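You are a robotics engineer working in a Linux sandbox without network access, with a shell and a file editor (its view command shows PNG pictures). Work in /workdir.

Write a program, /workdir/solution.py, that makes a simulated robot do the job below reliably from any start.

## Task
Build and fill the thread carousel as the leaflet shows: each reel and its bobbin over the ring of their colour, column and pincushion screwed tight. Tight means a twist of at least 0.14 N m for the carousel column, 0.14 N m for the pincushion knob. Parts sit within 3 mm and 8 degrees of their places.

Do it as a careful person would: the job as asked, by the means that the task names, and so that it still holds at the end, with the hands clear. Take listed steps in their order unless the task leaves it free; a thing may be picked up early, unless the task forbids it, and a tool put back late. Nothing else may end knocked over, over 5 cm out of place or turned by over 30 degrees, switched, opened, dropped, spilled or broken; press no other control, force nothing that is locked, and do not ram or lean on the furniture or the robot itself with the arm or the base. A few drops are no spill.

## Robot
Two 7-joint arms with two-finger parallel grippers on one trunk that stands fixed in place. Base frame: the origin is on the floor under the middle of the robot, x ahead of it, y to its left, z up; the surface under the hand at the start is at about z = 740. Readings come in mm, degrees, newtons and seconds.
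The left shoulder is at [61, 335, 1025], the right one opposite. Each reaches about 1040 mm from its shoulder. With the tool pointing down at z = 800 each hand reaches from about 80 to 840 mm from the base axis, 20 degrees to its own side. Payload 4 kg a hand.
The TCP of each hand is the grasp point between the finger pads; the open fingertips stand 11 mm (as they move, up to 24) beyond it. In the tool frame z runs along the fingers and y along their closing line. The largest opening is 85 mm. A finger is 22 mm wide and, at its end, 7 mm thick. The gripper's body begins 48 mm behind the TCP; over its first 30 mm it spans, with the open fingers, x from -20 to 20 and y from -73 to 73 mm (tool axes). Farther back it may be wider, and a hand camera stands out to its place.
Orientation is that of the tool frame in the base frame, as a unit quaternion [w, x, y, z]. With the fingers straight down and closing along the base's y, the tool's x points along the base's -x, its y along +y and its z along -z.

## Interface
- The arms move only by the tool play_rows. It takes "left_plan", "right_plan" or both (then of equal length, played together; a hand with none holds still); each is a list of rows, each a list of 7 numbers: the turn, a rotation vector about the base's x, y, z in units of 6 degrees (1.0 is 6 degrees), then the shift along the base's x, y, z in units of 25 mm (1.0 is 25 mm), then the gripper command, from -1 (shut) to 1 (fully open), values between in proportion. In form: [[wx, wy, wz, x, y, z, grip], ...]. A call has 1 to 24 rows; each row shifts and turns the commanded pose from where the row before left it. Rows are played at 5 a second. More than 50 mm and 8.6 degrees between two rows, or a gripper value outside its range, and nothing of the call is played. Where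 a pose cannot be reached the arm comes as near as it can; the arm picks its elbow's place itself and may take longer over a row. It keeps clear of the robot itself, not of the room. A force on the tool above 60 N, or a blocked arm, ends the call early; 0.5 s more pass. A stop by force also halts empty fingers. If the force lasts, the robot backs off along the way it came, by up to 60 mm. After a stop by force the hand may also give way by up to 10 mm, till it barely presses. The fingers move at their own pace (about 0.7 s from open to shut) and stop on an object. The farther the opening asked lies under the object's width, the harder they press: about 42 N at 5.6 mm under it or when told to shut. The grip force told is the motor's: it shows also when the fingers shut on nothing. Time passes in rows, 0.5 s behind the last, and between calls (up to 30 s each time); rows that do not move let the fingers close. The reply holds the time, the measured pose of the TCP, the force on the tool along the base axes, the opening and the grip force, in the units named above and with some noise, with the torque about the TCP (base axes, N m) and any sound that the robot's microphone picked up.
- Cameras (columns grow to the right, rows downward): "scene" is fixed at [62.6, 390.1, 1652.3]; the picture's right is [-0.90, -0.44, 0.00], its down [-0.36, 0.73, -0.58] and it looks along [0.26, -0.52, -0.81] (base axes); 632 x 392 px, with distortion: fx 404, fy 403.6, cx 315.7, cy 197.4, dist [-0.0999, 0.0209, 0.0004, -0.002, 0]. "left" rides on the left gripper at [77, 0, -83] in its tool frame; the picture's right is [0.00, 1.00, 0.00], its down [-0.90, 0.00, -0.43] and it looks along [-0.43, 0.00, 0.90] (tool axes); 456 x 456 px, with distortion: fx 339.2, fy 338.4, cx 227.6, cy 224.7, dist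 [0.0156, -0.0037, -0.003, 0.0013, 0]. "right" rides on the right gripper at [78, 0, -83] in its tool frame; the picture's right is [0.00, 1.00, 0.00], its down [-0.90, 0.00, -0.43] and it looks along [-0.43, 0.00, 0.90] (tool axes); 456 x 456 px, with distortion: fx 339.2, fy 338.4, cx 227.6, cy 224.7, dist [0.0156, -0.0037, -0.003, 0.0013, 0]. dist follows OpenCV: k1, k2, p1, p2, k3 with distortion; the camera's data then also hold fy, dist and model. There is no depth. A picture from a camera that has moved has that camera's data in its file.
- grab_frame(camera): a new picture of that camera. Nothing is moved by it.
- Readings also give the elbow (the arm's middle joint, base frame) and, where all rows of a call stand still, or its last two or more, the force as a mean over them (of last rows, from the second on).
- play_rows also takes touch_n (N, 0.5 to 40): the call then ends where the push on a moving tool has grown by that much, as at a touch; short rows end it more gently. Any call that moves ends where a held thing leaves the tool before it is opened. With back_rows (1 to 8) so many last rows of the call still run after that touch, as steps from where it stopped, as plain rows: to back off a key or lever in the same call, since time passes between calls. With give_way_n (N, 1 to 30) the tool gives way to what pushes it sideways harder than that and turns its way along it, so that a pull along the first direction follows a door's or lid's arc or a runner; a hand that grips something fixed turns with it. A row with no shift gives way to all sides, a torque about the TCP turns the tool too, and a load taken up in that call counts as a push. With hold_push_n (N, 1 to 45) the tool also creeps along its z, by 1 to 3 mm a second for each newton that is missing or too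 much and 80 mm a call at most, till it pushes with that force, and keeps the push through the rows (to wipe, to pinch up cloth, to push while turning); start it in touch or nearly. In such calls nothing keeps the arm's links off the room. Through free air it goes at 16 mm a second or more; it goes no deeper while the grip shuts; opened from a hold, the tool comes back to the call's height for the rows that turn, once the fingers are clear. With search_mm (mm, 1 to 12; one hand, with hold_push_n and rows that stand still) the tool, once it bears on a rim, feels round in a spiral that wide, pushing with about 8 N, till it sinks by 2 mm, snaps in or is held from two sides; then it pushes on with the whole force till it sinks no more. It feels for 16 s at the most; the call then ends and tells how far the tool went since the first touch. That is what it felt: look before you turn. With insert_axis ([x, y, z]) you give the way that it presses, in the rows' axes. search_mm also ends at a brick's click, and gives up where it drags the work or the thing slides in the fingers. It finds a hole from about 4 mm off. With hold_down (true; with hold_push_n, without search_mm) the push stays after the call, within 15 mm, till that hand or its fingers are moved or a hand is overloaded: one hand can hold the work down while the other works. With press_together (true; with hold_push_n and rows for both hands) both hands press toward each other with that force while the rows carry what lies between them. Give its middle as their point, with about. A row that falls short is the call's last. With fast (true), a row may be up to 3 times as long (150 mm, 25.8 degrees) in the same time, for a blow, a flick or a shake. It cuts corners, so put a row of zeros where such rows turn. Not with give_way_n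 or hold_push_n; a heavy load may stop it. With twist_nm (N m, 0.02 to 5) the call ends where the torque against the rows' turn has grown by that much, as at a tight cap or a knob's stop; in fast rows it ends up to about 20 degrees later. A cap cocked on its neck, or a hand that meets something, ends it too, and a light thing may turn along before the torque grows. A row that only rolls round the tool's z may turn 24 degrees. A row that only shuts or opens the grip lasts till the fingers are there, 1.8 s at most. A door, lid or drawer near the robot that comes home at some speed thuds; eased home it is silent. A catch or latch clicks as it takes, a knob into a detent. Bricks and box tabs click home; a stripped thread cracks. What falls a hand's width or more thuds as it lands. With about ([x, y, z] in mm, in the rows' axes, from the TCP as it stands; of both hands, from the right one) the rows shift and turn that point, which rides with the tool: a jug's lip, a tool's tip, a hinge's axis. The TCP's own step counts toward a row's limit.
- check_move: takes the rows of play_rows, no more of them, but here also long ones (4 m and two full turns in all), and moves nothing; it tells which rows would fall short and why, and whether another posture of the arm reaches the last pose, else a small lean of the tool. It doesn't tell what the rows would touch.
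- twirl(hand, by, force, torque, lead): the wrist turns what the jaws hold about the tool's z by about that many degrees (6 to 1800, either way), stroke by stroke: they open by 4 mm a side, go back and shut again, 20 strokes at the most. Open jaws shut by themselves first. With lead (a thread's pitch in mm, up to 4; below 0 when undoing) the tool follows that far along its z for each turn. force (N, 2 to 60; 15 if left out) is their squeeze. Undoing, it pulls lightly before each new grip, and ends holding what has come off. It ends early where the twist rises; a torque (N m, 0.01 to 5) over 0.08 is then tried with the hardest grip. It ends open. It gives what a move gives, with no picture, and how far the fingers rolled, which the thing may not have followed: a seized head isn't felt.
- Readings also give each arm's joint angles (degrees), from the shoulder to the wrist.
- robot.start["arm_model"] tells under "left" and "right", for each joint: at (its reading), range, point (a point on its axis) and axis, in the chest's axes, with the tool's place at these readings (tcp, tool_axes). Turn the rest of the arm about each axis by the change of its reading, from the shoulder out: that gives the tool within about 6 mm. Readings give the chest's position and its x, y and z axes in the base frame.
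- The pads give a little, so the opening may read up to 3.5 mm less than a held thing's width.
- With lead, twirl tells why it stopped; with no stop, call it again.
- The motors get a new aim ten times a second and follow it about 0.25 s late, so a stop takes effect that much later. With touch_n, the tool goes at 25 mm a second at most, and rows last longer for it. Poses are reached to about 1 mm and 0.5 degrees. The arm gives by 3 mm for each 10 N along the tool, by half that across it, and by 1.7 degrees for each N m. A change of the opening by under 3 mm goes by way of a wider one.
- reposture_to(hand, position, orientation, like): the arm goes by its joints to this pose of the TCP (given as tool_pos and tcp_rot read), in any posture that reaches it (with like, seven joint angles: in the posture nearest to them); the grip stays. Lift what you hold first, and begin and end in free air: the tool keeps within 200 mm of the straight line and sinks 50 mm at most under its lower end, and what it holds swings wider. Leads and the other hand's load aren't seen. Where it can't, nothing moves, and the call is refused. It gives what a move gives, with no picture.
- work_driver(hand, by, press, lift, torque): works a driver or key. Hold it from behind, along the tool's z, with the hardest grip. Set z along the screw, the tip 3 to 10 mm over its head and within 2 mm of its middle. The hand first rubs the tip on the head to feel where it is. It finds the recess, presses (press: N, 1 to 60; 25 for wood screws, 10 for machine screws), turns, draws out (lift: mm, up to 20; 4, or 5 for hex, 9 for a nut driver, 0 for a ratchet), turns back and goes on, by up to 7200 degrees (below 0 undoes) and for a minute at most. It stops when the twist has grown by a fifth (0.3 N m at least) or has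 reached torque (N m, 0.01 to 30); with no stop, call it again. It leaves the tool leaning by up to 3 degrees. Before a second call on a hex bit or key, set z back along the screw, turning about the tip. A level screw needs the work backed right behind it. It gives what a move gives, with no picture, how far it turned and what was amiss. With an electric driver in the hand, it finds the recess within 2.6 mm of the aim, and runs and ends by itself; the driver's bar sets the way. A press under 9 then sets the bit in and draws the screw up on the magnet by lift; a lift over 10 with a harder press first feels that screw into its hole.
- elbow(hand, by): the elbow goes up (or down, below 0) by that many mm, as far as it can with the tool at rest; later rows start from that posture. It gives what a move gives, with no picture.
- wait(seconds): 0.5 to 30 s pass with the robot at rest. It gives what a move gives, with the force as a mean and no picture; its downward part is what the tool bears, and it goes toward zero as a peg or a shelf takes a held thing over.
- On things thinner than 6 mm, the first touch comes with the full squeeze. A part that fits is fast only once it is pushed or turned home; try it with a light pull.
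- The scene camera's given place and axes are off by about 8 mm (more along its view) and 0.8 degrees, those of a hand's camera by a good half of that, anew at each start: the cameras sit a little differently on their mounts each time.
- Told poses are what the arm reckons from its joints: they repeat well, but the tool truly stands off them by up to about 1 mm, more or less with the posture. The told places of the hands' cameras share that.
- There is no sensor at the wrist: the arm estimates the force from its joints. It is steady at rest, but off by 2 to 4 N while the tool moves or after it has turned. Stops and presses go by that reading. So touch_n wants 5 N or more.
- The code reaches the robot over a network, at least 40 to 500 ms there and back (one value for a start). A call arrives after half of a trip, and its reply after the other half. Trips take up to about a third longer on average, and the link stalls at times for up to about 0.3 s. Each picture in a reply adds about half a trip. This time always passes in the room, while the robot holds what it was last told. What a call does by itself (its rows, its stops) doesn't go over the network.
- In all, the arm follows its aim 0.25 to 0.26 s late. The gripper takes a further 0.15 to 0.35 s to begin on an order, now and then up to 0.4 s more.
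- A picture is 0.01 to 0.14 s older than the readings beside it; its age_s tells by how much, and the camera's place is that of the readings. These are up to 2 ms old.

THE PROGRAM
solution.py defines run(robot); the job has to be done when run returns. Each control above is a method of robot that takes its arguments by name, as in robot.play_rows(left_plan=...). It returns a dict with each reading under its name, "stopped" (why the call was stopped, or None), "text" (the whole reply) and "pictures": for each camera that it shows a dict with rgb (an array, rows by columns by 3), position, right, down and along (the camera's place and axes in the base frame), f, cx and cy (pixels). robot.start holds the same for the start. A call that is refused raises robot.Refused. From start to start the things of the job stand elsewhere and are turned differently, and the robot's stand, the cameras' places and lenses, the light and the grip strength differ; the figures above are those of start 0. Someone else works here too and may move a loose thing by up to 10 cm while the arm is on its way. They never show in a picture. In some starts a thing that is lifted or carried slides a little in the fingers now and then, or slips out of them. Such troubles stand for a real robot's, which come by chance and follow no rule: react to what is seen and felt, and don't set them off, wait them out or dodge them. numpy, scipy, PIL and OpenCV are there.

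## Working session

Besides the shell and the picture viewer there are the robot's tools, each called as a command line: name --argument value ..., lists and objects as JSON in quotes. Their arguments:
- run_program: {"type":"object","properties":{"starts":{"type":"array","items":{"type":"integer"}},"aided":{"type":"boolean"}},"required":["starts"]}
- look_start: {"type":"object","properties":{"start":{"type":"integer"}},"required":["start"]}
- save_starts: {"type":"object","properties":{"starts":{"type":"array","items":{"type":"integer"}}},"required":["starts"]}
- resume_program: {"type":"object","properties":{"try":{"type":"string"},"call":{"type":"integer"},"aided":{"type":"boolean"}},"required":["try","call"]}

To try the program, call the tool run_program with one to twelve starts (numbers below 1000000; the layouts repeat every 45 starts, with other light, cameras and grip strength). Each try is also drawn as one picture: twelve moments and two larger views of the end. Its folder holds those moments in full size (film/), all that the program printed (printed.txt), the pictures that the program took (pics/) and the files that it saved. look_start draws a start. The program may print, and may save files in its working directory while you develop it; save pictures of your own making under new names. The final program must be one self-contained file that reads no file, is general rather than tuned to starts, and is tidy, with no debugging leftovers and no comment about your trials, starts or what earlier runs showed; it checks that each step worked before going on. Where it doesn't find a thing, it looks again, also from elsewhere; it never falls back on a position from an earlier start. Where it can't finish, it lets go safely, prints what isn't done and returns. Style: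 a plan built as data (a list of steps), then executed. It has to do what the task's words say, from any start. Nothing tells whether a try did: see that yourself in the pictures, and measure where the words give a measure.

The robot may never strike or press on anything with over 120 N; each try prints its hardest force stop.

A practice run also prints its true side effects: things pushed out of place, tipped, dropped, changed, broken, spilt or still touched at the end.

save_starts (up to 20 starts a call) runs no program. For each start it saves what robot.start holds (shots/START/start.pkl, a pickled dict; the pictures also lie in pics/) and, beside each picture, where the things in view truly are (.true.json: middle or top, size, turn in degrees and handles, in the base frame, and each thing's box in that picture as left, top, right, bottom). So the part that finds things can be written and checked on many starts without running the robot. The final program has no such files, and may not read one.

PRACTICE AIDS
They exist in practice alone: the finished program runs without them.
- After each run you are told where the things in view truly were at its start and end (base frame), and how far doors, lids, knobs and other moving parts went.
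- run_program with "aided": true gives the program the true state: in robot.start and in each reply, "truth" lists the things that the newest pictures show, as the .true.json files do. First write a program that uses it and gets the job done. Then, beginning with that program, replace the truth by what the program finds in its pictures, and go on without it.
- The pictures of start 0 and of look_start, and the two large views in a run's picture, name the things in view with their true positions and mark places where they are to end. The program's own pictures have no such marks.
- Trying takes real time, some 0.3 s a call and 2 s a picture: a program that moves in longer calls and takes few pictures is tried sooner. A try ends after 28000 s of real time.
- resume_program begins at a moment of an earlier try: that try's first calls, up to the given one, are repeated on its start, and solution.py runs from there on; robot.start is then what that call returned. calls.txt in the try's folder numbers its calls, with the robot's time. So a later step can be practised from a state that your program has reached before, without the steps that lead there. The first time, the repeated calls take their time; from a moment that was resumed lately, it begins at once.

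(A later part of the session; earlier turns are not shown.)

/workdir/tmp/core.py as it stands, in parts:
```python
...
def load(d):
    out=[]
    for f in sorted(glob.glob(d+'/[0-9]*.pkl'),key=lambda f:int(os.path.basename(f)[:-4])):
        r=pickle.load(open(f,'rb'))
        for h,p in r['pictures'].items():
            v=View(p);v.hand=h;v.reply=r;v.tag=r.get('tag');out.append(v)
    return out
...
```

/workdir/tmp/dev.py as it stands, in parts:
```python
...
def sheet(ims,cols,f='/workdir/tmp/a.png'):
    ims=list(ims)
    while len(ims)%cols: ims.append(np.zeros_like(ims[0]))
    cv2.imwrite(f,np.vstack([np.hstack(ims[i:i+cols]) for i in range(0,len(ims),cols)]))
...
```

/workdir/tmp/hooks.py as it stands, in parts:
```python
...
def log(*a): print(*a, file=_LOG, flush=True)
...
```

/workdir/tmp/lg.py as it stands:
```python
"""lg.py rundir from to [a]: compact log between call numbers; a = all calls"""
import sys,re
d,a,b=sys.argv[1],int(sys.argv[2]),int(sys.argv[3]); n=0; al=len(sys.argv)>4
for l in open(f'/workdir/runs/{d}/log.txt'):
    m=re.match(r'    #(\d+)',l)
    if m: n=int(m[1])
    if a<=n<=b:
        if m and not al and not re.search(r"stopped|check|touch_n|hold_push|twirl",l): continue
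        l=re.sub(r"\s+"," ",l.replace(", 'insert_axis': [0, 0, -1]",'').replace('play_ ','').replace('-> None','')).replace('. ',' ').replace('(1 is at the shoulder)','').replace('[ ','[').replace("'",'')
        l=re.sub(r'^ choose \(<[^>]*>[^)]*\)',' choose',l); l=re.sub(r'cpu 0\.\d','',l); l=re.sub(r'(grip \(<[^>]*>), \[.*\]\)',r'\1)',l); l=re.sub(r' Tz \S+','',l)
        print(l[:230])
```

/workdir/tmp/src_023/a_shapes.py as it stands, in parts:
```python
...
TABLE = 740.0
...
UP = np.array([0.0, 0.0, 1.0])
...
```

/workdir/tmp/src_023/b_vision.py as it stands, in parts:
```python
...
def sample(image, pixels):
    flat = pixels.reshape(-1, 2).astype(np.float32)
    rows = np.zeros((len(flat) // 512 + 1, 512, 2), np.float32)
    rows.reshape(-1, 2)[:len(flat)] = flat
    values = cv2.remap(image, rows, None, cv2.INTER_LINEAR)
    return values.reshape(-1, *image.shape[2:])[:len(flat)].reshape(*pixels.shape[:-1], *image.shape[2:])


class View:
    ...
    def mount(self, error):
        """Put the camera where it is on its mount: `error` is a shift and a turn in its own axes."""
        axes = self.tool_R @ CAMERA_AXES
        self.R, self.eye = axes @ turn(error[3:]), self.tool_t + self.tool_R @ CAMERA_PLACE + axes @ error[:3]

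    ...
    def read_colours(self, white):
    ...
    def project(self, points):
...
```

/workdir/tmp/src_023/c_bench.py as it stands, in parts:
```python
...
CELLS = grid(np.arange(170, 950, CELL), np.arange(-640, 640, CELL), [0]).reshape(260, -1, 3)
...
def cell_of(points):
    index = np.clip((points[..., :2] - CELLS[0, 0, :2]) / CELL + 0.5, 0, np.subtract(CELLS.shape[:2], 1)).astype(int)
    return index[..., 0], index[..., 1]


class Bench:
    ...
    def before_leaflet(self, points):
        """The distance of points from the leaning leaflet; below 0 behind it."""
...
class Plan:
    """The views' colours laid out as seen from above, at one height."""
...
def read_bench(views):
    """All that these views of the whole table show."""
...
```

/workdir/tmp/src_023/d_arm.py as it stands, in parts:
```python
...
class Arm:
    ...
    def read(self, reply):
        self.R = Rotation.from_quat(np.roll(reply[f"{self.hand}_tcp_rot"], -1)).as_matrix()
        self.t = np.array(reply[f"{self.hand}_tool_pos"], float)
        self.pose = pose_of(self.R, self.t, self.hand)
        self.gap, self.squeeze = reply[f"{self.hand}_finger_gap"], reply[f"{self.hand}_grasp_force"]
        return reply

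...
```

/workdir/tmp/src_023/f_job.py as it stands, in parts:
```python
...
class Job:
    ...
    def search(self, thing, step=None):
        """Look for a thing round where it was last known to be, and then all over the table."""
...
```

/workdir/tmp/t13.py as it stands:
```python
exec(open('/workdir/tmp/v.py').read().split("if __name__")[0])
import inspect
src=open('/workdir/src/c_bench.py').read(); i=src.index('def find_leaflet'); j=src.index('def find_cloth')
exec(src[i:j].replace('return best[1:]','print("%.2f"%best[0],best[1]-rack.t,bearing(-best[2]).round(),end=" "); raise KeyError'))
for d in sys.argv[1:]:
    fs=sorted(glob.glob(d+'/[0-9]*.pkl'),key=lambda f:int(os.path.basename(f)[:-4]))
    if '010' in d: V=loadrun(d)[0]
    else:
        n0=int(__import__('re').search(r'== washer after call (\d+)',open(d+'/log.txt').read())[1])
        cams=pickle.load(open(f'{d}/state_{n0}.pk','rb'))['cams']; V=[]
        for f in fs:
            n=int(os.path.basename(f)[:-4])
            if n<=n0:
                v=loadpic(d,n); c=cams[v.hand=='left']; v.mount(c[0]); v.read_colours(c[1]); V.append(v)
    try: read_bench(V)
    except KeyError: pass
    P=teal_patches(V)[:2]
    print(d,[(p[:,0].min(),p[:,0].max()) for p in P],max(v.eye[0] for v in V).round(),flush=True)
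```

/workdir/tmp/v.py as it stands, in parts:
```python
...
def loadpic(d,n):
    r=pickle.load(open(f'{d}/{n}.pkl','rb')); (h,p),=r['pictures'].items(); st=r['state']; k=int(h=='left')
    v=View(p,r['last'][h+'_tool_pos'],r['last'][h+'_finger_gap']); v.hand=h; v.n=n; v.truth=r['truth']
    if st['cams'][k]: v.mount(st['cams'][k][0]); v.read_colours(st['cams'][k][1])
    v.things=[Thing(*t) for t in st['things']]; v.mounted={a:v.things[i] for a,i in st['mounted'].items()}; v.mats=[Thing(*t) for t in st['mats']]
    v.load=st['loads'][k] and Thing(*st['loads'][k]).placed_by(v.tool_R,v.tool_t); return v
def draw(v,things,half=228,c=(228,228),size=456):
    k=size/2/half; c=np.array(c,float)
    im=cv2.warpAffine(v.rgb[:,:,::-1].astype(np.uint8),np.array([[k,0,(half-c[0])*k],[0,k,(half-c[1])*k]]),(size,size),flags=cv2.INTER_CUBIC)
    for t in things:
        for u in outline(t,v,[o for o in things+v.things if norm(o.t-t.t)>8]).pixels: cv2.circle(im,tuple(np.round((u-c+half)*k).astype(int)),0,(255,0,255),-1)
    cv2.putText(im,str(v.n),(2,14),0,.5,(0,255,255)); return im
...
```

```bash
cd /workdir; python3 tmp/lg.py 023_start181 0 900 | awk '/^== green bobbin/{f=1} /^== red bobbin/{f=0} f' | grep -v choose | cut -c1-190; python3 tmp/lg.py 023_start215 494 545 | grep -v choose | cut -c1-190 | head -32
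```

```text
== green bobbin after call 430 at 916s 
 update (<green bobbin [603.6 -272.5 740 ] tilt 0.0 s 0.96>, green bobbin, (v436), 14) ERR [-0.4 -0.5 -0.3] tilt 0/0  
 update (<green bobbin [603.7 -272.6 740 ] tilt 0.0 s 0.97>, green bobbin, (v436, v439), 5) ERR [-0.3 -0.6 -0.2] tilt 0/0 cpu 1.0 
 #442 940s r {touch_n: 7} n3 [598.1, -274.9, 767.5] F [0.0, -0.2, -1.5] g 28.0 0.1 
 grip (<green bobbin [603.7 -272.6 740 ] tilt 0.0 s 0.97>) <green bobbin [-1.1 -0 28 ] tilt 165.8 s 0.97>  
 #444 943s r {touch_n: 14} n5 [598.9, -275.0, 787.6] F [-1.0, -1.5, -1.4] g 20.4 42.7 
 check_load ((v447)) <green bobbin [-1.1 -0 28 ] tilt 165.8 s 0.97>[14.1 0 -55.5] ERR [0.1 0.7 -0.5] tilt 0/1  
 follow_carousel ((v447), green bobbin) -> True <peg [693.2 98.3 767.8] tilt 0.3 s 0.67>[-0.3 0.1] spin -8.9 cpu 1.2 
 #449 953s r {touch_n: 6} n9 [687.6, 96.3, 858.9] F [1.1, -1.5, 2.1] g 20.4 42.5 
 insert (right, green bobbin, [0 0 0.]) -> True off [0.3 -0.5 -0.9]  
 follow_carousel ((v452), green bobbin) -> True <peg [692.9 98.7 767.8] tilt 0.5 s 0.65>[-0.3 -0.4] spin -8.5 cpu 1.0 
 is_seated (right, <green bobbin [693.6 99.1 838.3] tilt 0.8 s 0.87>, green bobbin) -> False ERR [1.6 0.1 5 ] tilt 1/0 cpu 1.3 
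 update (<green bobbin [694.2 97.1 838 ] tilt 1.6 s 0.91>, green bobbin, (v458), 14) ERR [2.3 -1.8 4.7] tilt 2/0  
 update (<green bobbin [693.8 97.3 837.8] tilt 2.8 s 0.95>, green bobbin, (v458, v461), 5) ERR [2 -1.5 4.5] tilt 3/0  
 #464 980s l {touch_n: 7} n3 [692.0, 100.2, 866.8] F [0.6, 0.2, 1.4] g 27.6 0.0 
 grip (<green bobbin [693.8 97.3 837.8] tilt 2.8 s 0.95>) <green bobbin [-0.7 0 29.5] tilt 172.9 s 0.95>  
 #466 982s l {touch_n: 14} n5 [692.3, 100.8, 869.4] F [-1.2, -0.7, -1.2] g 5.2 2.1 stopped in row 3 (left hand): the held thing left the tool 
 recover (<green bobbin [693.5 97.3 840.2] tilt 2.9 s 0.95>)  
 search (<green bobbin [694.4 95.3 833 ] tilt 0.2 s 0.86>, green bobbin) cpu 4.2 
 update (<green bobbin [694.2 96.4 833 ] tilt 0.2 s 0.88>, green bobbin, (v481), 14) ERR [0.1 0.4 -0.2] tilt 0/0  
 update (<green bobbin [694.2 96 833 ] tilt 0.2 s 0.95>, green bobbin, (v481, v484), 5) ERR [0.1 -0 -0.2] tilt 0/0  
== blue bobbin after call 484 at 1016s 
 update (<blue bobbin [364.4 -206.1 740 ] tilt 0.0 s 0.93>, blue bobbin, (v487), 14) ERR [0.4 0.9 -0.3] tilt 0/0  
 update (<blue bobbin [364.5 -206.2 740 ] tilt 0.0 s 0.98>, blue bobbin, (v487, v490), 5) ERR [0.5 0.8 -0.3] tilt 0/0  
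 #493 1027s l {touch_n: 7} n4 [364.9, -206.0, 765.5] F [2.8, 2.2, 1.8] g 28.4 0.0 
 grip (<blue bobbin [364.5 -206.2 740 ] tilt 0.0 s 0.98>) <blue bobbin [0.3 -0 25.5] tilt 180.0 s 0.98>  
 #495 1031s l {touch_n: 14} n5 [364.6, -205.5, 785.4] F [0.0, 1.1, -2.9] g 20.4 42.7 
 check_load ((v498, v501)) <blue bobbin [0.3 -0 25.5] tilt 180.0 s 0.98>[-0 0 -57.3] ERR [0.9 1 -0.7] tilt 0/0  
 follow_carousel ((v498, v501), blue bobbin) -> True <peg [645.1 169.9 767.8] tilt 0.3 s 0.75>[-0.2 -0.2] spin -11.4 cpu 1.1 
 #503 1044s l {touch_n: 6} n9 [645.6, 169.9, 857.0] F [1.5, 1.3, 4.0] g 20.4 42.9 
 insert (left, blue bobbin, [0 0 0.]) -> True off [0.6 0.1 -0.9]  
 follow_carousel ((v506), blue bobbin) -> True <peg [645.4 168.7 767.8] tilt 0.3 s 0.75>[-0.2 -0.2] spin -11.9  
 is_seated (left, <blue bobbin [646.1 171.4 853.4] tilt 0.5 s 0.53>, blue bobbin) -> False ERR [1.1 3.4 -13.9] tilt 1/0  
 update (<blue bobbin [645.4 169.7 832.4] tilt 0.4 s 0.89>, blue bobbin, (v510), 14) ERR [0.3 0.7 -0.8] tilt 0/0  
 update (<blue bobbin [645.5 169.6 832.6] tilt 0.8 s 0.97>, blue bobbin, (v510, v513), 5) ERR [0.5 0.6 -0.7] tilt 1/0  
 grip (<thimble [419.3 105.7 749.3] tilt 0.0 s 1.08>) <thimble [-3.3 0 27.9] tilt 172.8 s 1.08>  
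 #495 1129s l {touch_n: 14} n5 [425.9, 101.2, 797.0] F [-1.3, -0.2, -0.2] g 19.1 19.2 
 #504 1144s l {touch_n: 6} n10 [424.8, 101.9, 782.9] F [0.2, -0.7, 1.0] g 18.7 17.6 stopped in row 10 (left hand): TOUCH 
 recover (<thimble [419.1 105.2 755.5] tilt 0.4 s 1.08>)  
 update (<thimble [438.7 91.7 746.2] tilt 31.7 s 0.50>, first thimble, (v512), 14)  
 update (<thimble [437.6 90.3 744.9] tilt 29.9 s 0.60>, first thimble, (v512, v515), 5)  
 update (<thimble [437.6 90 745.1] tilt 30.3 s 0.58>, first thimble, (v512, v515, v518), 5) cpu 1.1 
 #521 1174s r {touch_n: 7} n6 [438.8, 95.1, 774.3] F [-0.1, -0.7, 0.6] g 27.3 0.2 
 grip (<thimble [437.6 90 745.1] tilt 30.3 s 0.58>) <thimble [6.7 -0 28.7] tilt 173.0 s 0.58>  
 #523 1178s r {touch_n: 14} n5 [438.8, 95.1, 794.4] F [0.7, 0.0, -1.0] g 19.6 19.0 
 check_load ((v526, v529)) <thimble [0.5 -0 25.9] tilt 155.1 s 0.55>[24.1 -0 -52 ]  
 follow_carousel ((v526, v529), first thimble) -> True <small tier [464.9 -32.9 869.6] tilt 0.7 s 0.90>[0 -0.7] spin 79.2 cpu 1.8 
 #531 1189s r {touch_n: 6} n8 [507.2, -43.8, 924.8] F [0.5, 0.3, 0.1] g 19.6 18.8 stopped in row 3 (right hand): TOUCH 
 #532 1192s r {hold_push_n: 8} n10 [507.2, -43.6, 924.1] F [1.2, 0.0, 7.7] g 19.6 18.7 
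 insert (right, first thimble, [0 0 0.]) -> False off [0.3 0.6 23.3]  
 check_load ((v535, v538)) <thimble [0.5 -0 25.9] tilt 155.1 s 0.55>[24.1 -0 -52 ]  
 follow_carousel ((v535, v538), first thimble) -> True <small tier [465 -32.7 869.4] tilt 0.6 s 0.88>[0 -0.6] spin 79.2 cpu 1.9 
 #540 1204s r {touch_n: 6} n9 [507.7, -44.4, 924.6] F [-0.6, 0.2, 1.0] g 19.6 17.9 stopped in row 4 (right hand): TOUCH 
 #541 1206s r {hold_push_n: 8} n10 [507.7, -44.1, 924.2] F [-0.2, 0.5, 7.2] g 19.6 18.5 
 insert (right, first thimble, [0 0 0.]) -> False off [0.8 0.2 23.6]  
```

```bash
cd /workdir; python3 - <<'EOF'
exec(open('/workdir/tmp/v.py').read().split("if __name__")[0])
ims=[]
for d,n,half in (('181',452,228),('181',458,100),('181',461,100),('215',498,228),('215',518,100),('215',529,228)):
    v=loadpic('runs/023_start'+d,n); ims.append(draw(v,v.things+[v.load]*bool(v.load),half))
sheet(ims,3)
EOF
python3 tmp/lg.py 023_start181 447 467 a | grep '#' | cut -c1-110
```

```text
 #448 951s r n7 [687.3, 96.6, 891.1] F [0.3, -0.6, 0.2] g 20.4 42.7 
 #449 953s r {touch_n: 6} n9 [687.6, 96.3, 858.9] F [1.1, -1.5, 2.1] g 20.4 42.5 
 #450 955s r n1 [686.8, 97.2, 857.0] F [1.3, 0.7, -2.3] g 27.6 0.1 
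 #451 956s r n4 [686.9, 97.5, 888.3] F [0.7, -0.6, -1.2] g 27.6 0.0 
 #453 964s r n21 [331.0, -502.7, 1040.0] F [1.2, -0.5, 0.2] g 27.6 0.0 
 #454 966s repos r n0 [329.9, -503.2, 1040.2] F [1.6, -1.4, -1.1] g 27.6 0.1 
 #456 970s l n17 [689.9, 105.9, 907.1] F [-0.3, 0.5, -0.4] g 38.4 0.0 
 #457 972s l n1 [689.9, 106.4, 906.6] F [-0.3, 1.3, -0.6] g 84.8 0.1 
 #460 974s l n3 [692.3, 99.1, 895.9] F [0.2, 0.4, 0.0] g 84.8 0.1 
 #462 977s l n1 [692.8, 98.5, 896.1] F [0.8, 1.0, -0.9] g 27.6 0.0 
 #463 978s l n2 [693.3, 100.7, 880.8] F [-0.6, 1.6, -1.0] g 27.6 0.1 
 #464 980s l {touch_n: 7} n3 [692.0, 100.2, 866.8] F [0.6, 0.2, 1.4] g 27.6 0.0 
 #465 981s l n1 [692.0, 100.1, 867.1] F [0.6, 0.0, 2.6] g 20.0 42.4 
 #466 982s l {touch_n: 14} n5 [692.3, 100.8, 869.4] F [-1.2, -0.7, -1.2] g 5.2 2.1 stopped in row 3 (left hand
 #467 983s l n1 [692.2, 100.7, 869.5] F [-1.3, -0.8, -1.3] g 5.2 1.8 
```

View /workdir/tmp/a.png

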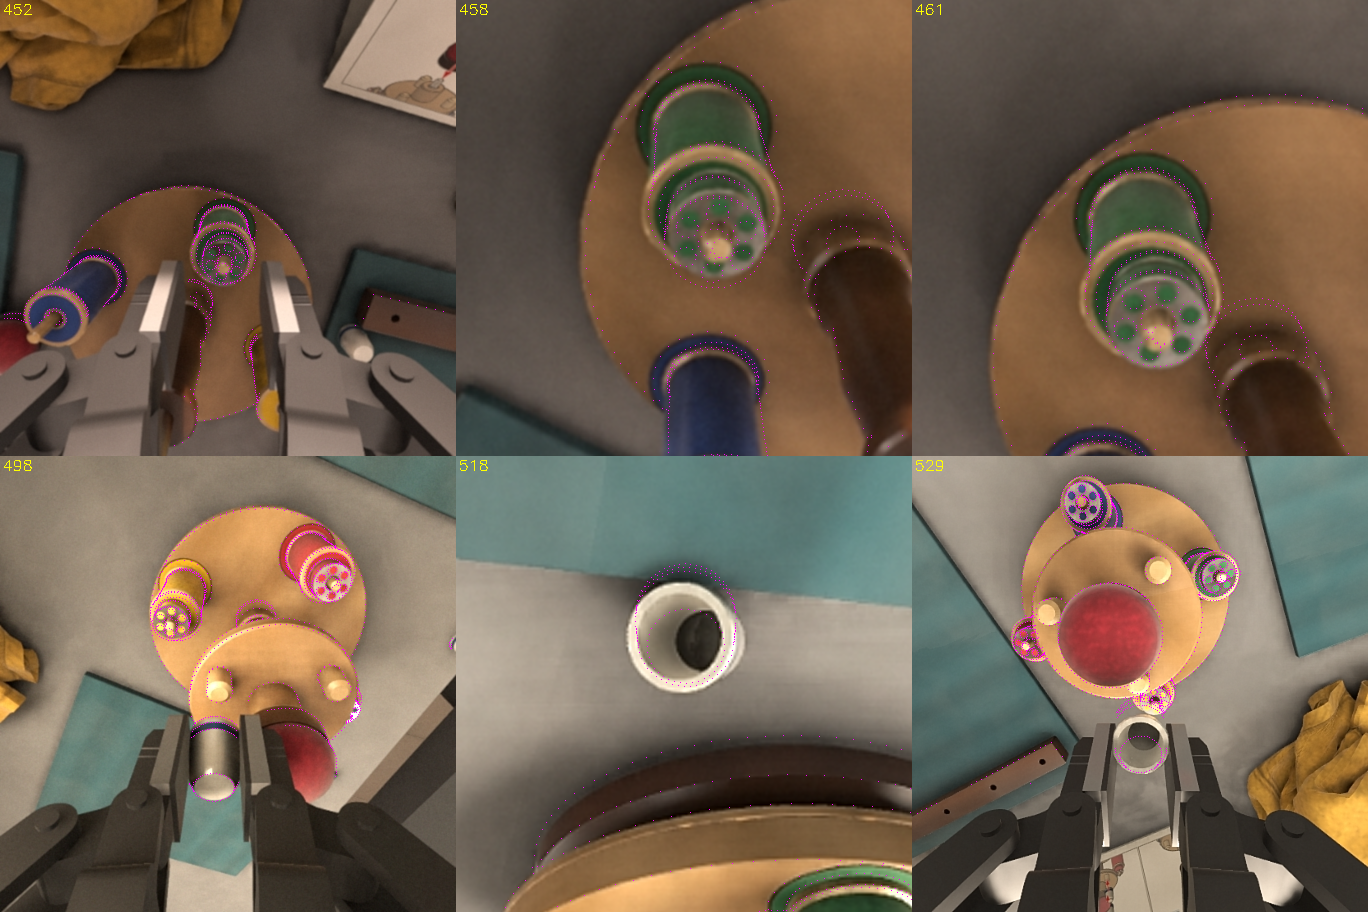

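```bash
cd /workdir; python3 tmp/t13.py runs/023_start{200,181,189,211} | sed 's/np.float64//g'; cat > tmp/t15.py <<'EOF'
exec(open('/workdir/tmp/v.py').read().split("if __name__")[0])
import re
def survey_views(d):
    n0=int(re.search(r'== washer after call (\d+)',open(d+'/log.txt').read())[1])
    cams=pickle.load(open(f'{d}/state_{n0}.pk','rb'))['cams']; V=[]
    for n in sorted(int(os.path.basename(f)[:-4]) for f in glob.glob(d+'/[0-9]*.pkl')):
        if n<=n0:
            v=loadpic(d,n); c=cams[v.hand=='left']; v.mount(c[0]); v.read_colours(c[1]); V.append(v)
    return V
def top_map(V,b):
    P=Plan(V,TABLE+5); tot=np.zeros((len(P.points),3))
    for v,c in P.layers: tot[c]+=sample(v.rgb,v.project(P.points[c]))
    im=tot.reshape(*CELLS.shape[:2],3)/np.maximum(P.cover,1)[...,None]
    im[b.foreign>0]=im[b.foreign>0]*.6+[100,0,100]; m=b.before_leaflet(CELLS+(TABLE+10)*UP)<8; im[m]=im[m]*.6+[0,100,100]
    im=cv2.resize(im.astype(np.uint8)[...,::-1],None,fx=2,fy=2)
    for t in b.things: i,j=cell_of(t.middle); cv2.circle(im,(int(j)*2,int(i)*2),int(t.shape.radius/1.5)+2,(0,0,255))
    return im[::-1,::-1]
if __name__=='__main__' and sys.argv[0].endswith('t15.py'):
    ims=[]
    for d in sys.argv[1:]:
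        V=survey_views(d); b=read_bench(V); ims.append(top_map(V,b)); print(d,len(b.things))
    sheet(ims,min(2,len(ims)))
EOF
python3 tmp/t15.py runs/023_start200
```

```text
0.09 [ 99.3 -12.2  -8.7] -7.0 runs/023_start200 [((401.0), (698.0)), ((401.0), (698.0))] 739.0
0.50 [134.   -2.3  -8.7] -1.0 runs/023_start181 [((401.0), (698.0)), ((401.0), (701.0))] 740.0
0.21 [119.7   8.4  -8.8] 4.0 runs/023_start189 [((449.0), (746.0)), ((446.0), (749.0))] 779.0
0.50 [137.8   7.2  -8.8] 3.0 runs/023_start211 [((401.0), (698.0)), ((413.0), (713.0))] 743.0
runs/023_start200 20
```

View /workdir/tmp/a.png

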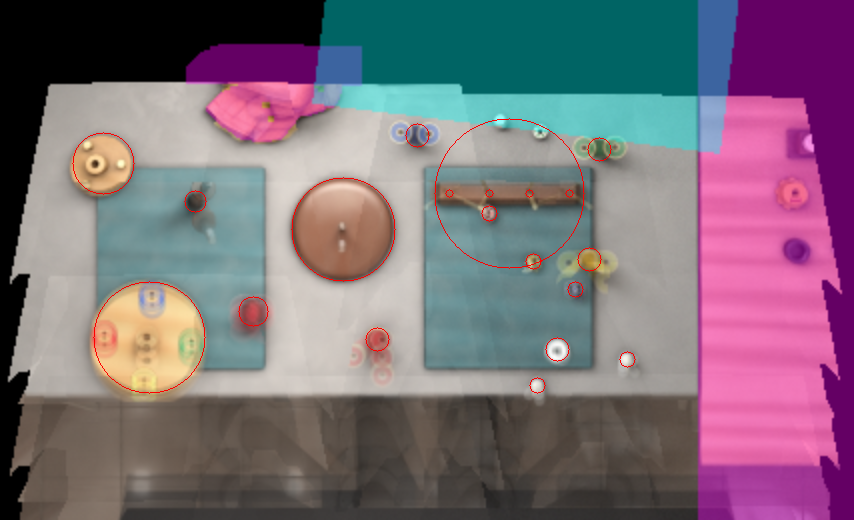

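```bash
cd /workdir; wc -l src/*.py; cat src/a_shapes.py
```

```text
  287 src/a_shapes.py
  368 src/b_vision.py
  217 src/c_bench.py
  164 src/d_arm.py
  193 src/e_planner.py
  500 src/f_job.py
 1729 total
"""Build and fill the thread carousel. Lengths are in mm, angles in degrees, forces in N."""
import contextlib
import copy
import functools
import itertools
from collections import namedtuple

import cv2
import numpy as np
from scipy.spatial.distance import cdist
from scipy.spatial.transform import Rotation

TABLE = 740.0
MAT = 9.0
COLOURS = ("green", "blue", "red", "yellow")  # the rings, anticlockwise from above
RING_RADIUS = 62.0
STUD_RADIUS = 32.0
UP = np.array([0.0, 0.0, 1.0])


class Mishap(Exception):
    """Something did not go as planned."""


# ---------------------------------------------------------------- geometry

def norm(v):
    return np.sqrt(np.einsum("...i,...i", v, v))


def unit(v):
    return v / np.maximum(norm(v), 1e-9)[..., None]


def turn(vector):
    return Rotation.from_rotvec(vector, degrees=True).as_matrix()


def turn_of(matrix):
    return Rotation.from_matrix(matrix).as_rotvec(degrees=True)


def toward(angle):
    return np.stack([np.cos(np.radians(angle)), np.sin(np.radians(angle)), np.zeros(np.shape(angle))], -1)


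def bearing(v):
    return np.degrees(np.arctan2(v[..., 1], v[..., 0]))


def wrap(angle, period=360):
    return (angle + period / 2) % period - period / 2


def angle_between(a, b):
    return np.degrees(np.arccos(np.clip((unit(a) * unit(b)).sum(-1), -1, 1)))


def aligning(a, b):
    """The least turn that takes one direction to another."""
    return turn(unit(np.cross(a, b)) * angle_between(a, b))


def tilted(direction, tilt):
    """The turn that tips the vertical toward a compass direction."""
    return turn(tilt * toward(direction + 90))


def ramp(value, zero, one):
    return np.clip((value - zero) / (one - zero), 0, 1)


def grid(*axes):
    return np.stack(np.meshgrid(*axes, indexing="ij"), -1).reshape(-1, len(axes))


# ---------------------------------------------------------------- the parts' shapes

class Lathe:
    """A turned body. Each profile point is (radius, height, colour of the face that follows)."""

    def __init__(self, profile, at=(0, 0, 0)):
        self.at = np.array(at, float)
        self.rz = np.array([p[:2] for p in profile], float)
        self.step = np.roll(self.rz, -1, 0) - self.rz
        self.normal = unit(self.step[:, ::-1] * [1, -1])
        paint = [p[2] for p in profile]
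        self.sharp = np.array([paint[i] != paint[i - 1] or self.normal[i] @ self.normal[i - 1] < 0.6
                               for i in range(len(paint))])
        self.low = np.array([0, self.rz[:, 1].min() - 10])
        self.high = self.rz.max(0) + 10
        cells = grid(*(np.arange(a, b + 0.4, 0.25) for a, b in zip(self.low, self.high)))
        mirrored = np.vstack([self.rz, self.rz[::-1] * [-1, 1]]).astype(np.float32)
        depth = [-cv2.pointPolygonTest(mirrored, (r + 0.01, z), True) for r, z in cells.tolist()]
        self.field = np.array(depth, np.float32).reshape(len(np.unique(cells[:, 0])), -1)
        area = (2 * self.rz[:, 0] + self.step[:, 0]) * norm(self.step) * np.pi
        count = int(np.clip(area.sum() / 12, 12, 260))
        spread = (np.arange(count) + 0.5) / count * area.sum()
        face = np.searchsorted(np.cumsum(area), spread)
        share = (spread - np.cumsum(area)[face]) / area[face] + 1
        r, z = (self.rz[face] + share[:, None] * self.step[face]).T
        c, s = np.cos(np.arange(count) * 2.4), np.sin(np.arange(count) * 2.4)
        nr, nz = self.normal[face].T
        self.skin = (np.c_[r * c, r * s, z] + self.at, np.c_[nr * c, nr * s, nz] * area.sum() / count,
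                     np.array(paint)[face])

    def distance(self, points):
        q = points - self.at
        rz = np.stack([np.hypot(q[..., 0], q[..., 1]), q[..., 2]], -1)
        near = np.clip(rz, self.low, self.high)
        cell = ((near - self.low) * 4 + 0.5).astype(int)
        return self.field[cell[..., 0], cell[..., 1]] + norm(rz - near)

    def edges(self, eye, spacing):
        """Points and directions of the creases and contours that face the eye."""
        e = eye - self.at
        r, z = self.rz.T
        counts = np.where(r > 0, np.clip(2 * np.pi * r / spacing, 10, 120), 0).astype(int)
        i = np.repeat(np.arange(len(r)), counts)
        a = np.arange(len(i)) * 2 * np.pi / counts[i]
        c, s = np.cos(a), np.sin(a)
        before, after = (self.normal[j, 0] * (e[0] * c + e[1] * s - r[i]) + self.normal[j, 1] * (e[2] - z[i]) > 0
                         for j in (i - 1, i))
        shown = np.where(self.sharp[i], before | after, before ^ after)
        points, along = np.c_[r[i] * c, r[i] * s, z[i]][shown], np.c_[-s, c, 0 * a][shown]
        nr, nz = self.normal.T
        graze = (r - nz * (e[2] - z) / np.maximum(nr, 0.05)) / max(np.hypot(e[0], e[1]), 1e-6)
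        counts = np.where((nr > 0.05) & (abs(graze) < 1), 2 * np.round(norm(self.step) / spacing), 0).astype(int)
        i = np.repeat(np.arange(len(r)), counts)
        k = np.arange(len(i))
        rr, zz = (self.rz[i] + ((k % counts[i] // 2 * 2 + 1) / counts[i])[:, None] * self.step[i]).T
        a = np.arctan2(e[1], e[0]) + np.arccos(graze[i]) * (-1) ** k
        c, s = np.cos(a), np.sin(a)
        return (np.vstack([points, np.c_[rr * c, rr * s, zz]]) + self.at,
                np.vstack([along, np.c_[-nz[i] * c, -nz[i] * s, nr[i]]]))


class Block:
    """A box that stands on its frame's origin; only its top is looked for."""

    def __init__(self, size, paint):
        self.half = np.array(size) / 2
        self.low, self.high = np.array([0, -10]), np.array([norm(self.half[:2]), size[2]]) + 10
        self.at = np.zeros(3)
        top = grid(np.linspace(-0.8, 0.8, 7), np.linspace(-0.95, 0.95, 11), [2]) * self.half
        self.skin = (top, np.tile(UP, (len(top), 1)), np.array([paint] * len(top)))

    def distance(self, points):
        out = abs(points - self.half * UP) - self.half
        return norm(np.maximum(out, 0)) + np.minimum(out.max(-1), 0)

    def edges(self, eye, spacing):
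        x, y = (np.linspace(-1, 1, int(np.clip(2 * h / spacing, 4, 50))) for h in self.half[:2])
        points = np.vstack([grid(x, [-1, 1], [2]), grid([-1, 1], y, [2])]) * self.half
        return points, np.repeat(np.eye(3)[:2], [2 * len(x), 2 * len(y)], 0)


class Shape:
    """A main body, with details (rings, dots, studs) that repeat every `period` degrees.

    `tilts` are the ways it may come to rest; `grip` is the width at which the fingers take it and the
    stretch of its axis along which they may.
    """

    def __init__(self, body, paint, tilts=(0,), grip=None, details=(), period=0, reversible=False):
        self.bodies = [body, *details]
        self.paint, self.tilts, self.grip = paint, tilts, grip
        self.period, self.reversible = period, reversible
        self.radius, self.height = body.high - 10


def make_shapes():
    foot = Lathe([(0, 0, None), (75, 0, None), (75, 12, "brown"), (66, 18.5, "brown"), (5, 20, None), (5, 56, None),
                  (4, 56.5, None), (4, 67, None), (3, 68, "steel"), (0, 68, None)])
    washer = Lathe([(5.3, 0, "white"), (16, 0, None), (16, 4.7, "white"), (5.3, 4.7, None)])
    large = Lathe([(5.4, 0, "wood"), (82, 0, "wood"), (82, 14, "wood"), (16, 14, "wood"), (16, 29.5, "wood"),
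                   (5.4, 29.5, None)])
    rings = []
    for k, colour in enumerate(COLOURS):
        rings.append(Lathe([(0, 13.5, None), (19.3, 14.1, colour), (11.9, 14.1, "wood"), (3.2, 14.1, None),
                            (0, 14.1, None)], RING_RADIUS * toward(90 * k)))
    column = Lathe([(0, 0, "brown"), (13.6, 0, "brown"), (13.6, 9, "brown"), (11.1, 15, "brown"),
                    (12.5, 39, "brown"), (11, 62, "brown"), (13.6, 68, "brown"), (13.6, 73.5, "brown"),
                    (5, 73.5, None), (5, 106, None), (4, 107, None), (4, 117, None), (3, 118, "steel"), (0, 118, None)])
    peg = Lathe([(0, 0, "pale"), (2.1, 0, "pale"), (3, 1.5, "pale"), (3, 82.5, "pale"), (2.1, 84, "pale"),
                 (0, 84, "pale")])
    reel = Lathe([(3.6, 0, "pale"), (5.2, 0, "own"), (12.6, 0, "pale"), (15, 0.3, "pale"), (15, 2.9, "own"),
                  (14.3, 3.2, "own"), (14.3, 50.8, "own"), (15, 51.1, "pale"), (15, 53.7, "pale"),
                  (12.6, 54, "own"), (5.2, 54, "pale"), (3.6, 54, None)])
    bobbin = Lathe([(3.3, 0, "face"), (10.1, 0, "steel"), (10.1, 1, "own"), (10.1, 10.5, "steel"),
                    (10.1, 11.5, "face"), (3.3, 11.5, None)])
    dots = [Lathe([(0, 0, "own"), (2.2, 0, None), (2.2, 11.5, "own"), (0, 11.5, None)], 6.6 * toward(60 * k))
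            for k in range(6)]
    small = Lathe([(5.3, 0, "wood"), (44, 0, "wood"), (44, 8, "wood"), (13, 8, "wood"), (13, 31.7, "wood"),
                   (5.3, 31.7, None)])
    studs = [Lathe([(0, 7, None), (6, 7, None), (6, 8.1, "wood"), (6, 21.5, "wood"), (4.6, 23, "wood"),
                    (0, 23, None)], STUD_RADIUS * toward(120 * k)) for k in range(3)]
    knob = Lathe([(0, 0, None), (4, 0, "brown"), (13, 0, "brown"), (20, 6, "brown"), (20, 16.7, "red"),
                  (20.6, 20.5, "red"), (19.6, 24.8, "red"), (17.4, 28.5, "red"), (12, 32.7, "red"), (6, 35, "red"),
                  (0, 35.5, "red")])
    thimble = Lathe([(8, 0, "white"), (10, 0, "white"), (9.9, 3.2, "blue"), (9.8, 6.7, "white"),
                     (8.5, 21, "white"), (6.7, 24.5, "white"), (0, 24.5, None), (0, 22, None), (6.5, 21, None)])
    return {
        "mat": Shape(Block((300, 250, MAT), "teal"), "teal"),
        "rack": Shape(Block((28, 220, 16), "brown"), "brown"),
        "foot": Shape(foot, "brown"),
        "washer": Shape(washer, "white", (0, 24), (32, 0, 4.7), reversible=True),
        "large tier": Shape(large, "wood", (0,), (32, 16, 29.5), rings, 360),
        "column": Shape(column, "brown", (0, 90), (27, 62, 73)),
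        "peg": Shape(peg, "pale", (0, 90), (6, 56, 83), reversible=True),
        "reel": Shape(reel, "own", (0, 15, 90), (30, 0, 54), reversible=True),
        "bobbin": Shape(bobbin, "own", (0, 37, 65, 90), (20, 0, 11.5), dots, 60, reversible=True),
        "small tier": Shape(small, "wood", (0, 10), (26, 10, 31.7), studs, 120),
        "knob": Shape(knob, "red", (0, 22, 90, 135, 180), (40, 6, 18)),
        "thimble": Shape(thimble, "white", (0, 30, 65, 94, 180), (19, 0, 21)),
    }


SHAPES = make_shapes()


class Thing:
    """A shape at a pose: `t` is the middle of its underside, the third column of `R` its axis."""

    def __init__(self, kind, colour, R, t, score=0.0):
        self.kind, self.colour, self.shape = kind, colour, SHAPES[kind]
        self.R, self.t, self.score = R, np.array(t, float), score

    def __str__(self):
        return f"{self.colour} {self.kind}" if self.colour else self.kind

    @property
    def axis(self):
        return self.R[:, 2]

    @property
    def tilt(self):
        return angle_between(self.axis, UP)

    @property
    def middle(self):
        return self.point(self.shape.height / 2)

    @property
    def size(self):
        return np.hypot(self.shape.radius, self.shape.height / 2)

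    def point(self, height):
        return self.t + height * self.axis

    def at(self, R, t, score=None):
        return Thing(self.kind, self.colour, R, t, self.score if score is None else score)

    def about_middle(self, R, middle):
        return self.at(R, middle - R[:, 2] * self.shape.height / 2)

    def placed_by(self, R, t):
        """This thing, given in a frame that has the axes R and the origin t."""
        return self.at(R @ self.R, t + R @ self.t)

    def seen_from(self, R, t):
        return self.at(R.T @ self.R, (self.t - t) @ R)

    def take_pose(self, other):
        self.R, self.t, self.score = other.R, other.t, other.score

    def distance(self, points):
        local = (points - self.t) @ self.R
        solid = self.shape.bodies if self.kind == "small tier" else self.shape.bodies[:1]
        return np.min([body.distance(local) for body in solid], 0)


def fingertips(gap):
    """How far the fingertips stand beyond the TCP at an opening."""
    return np.interp(gap, [0, 10, 20, 30, 40, 60, 85], [24.1, 24.4, 24.3, 23.5, 22.5, 19.1, 11])


def gripper_boxes(gap):
    """Low and high corners, in tool axes, of the boxes that hold the fingers and the palm."""
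    tip, y = fingertips(gap), gap / 2
    finger = np.array([[(-11, y, tip - 38), (11, y + 7, tip)],
                       [(-8, y + 7, tip - 45), (8, y + 13.5, tip - 6)],
                       [(-16, y - 1, tip - 60), (16, y + 17, tip - 37)],
                       [(-15, y + 17, tip - 60), (15, min(y + 38, 75), tip - 42)],
                       [(-20, min(y - 1, 12), -90), (20, 62 + 0.3 * y, tip - 60)]])
    other = np.sort(finger * [1, -1, 1], 1)
    return np.concatenate([finger, other, [[(-14, -25, -100), (14, 25, -47)]]])
```

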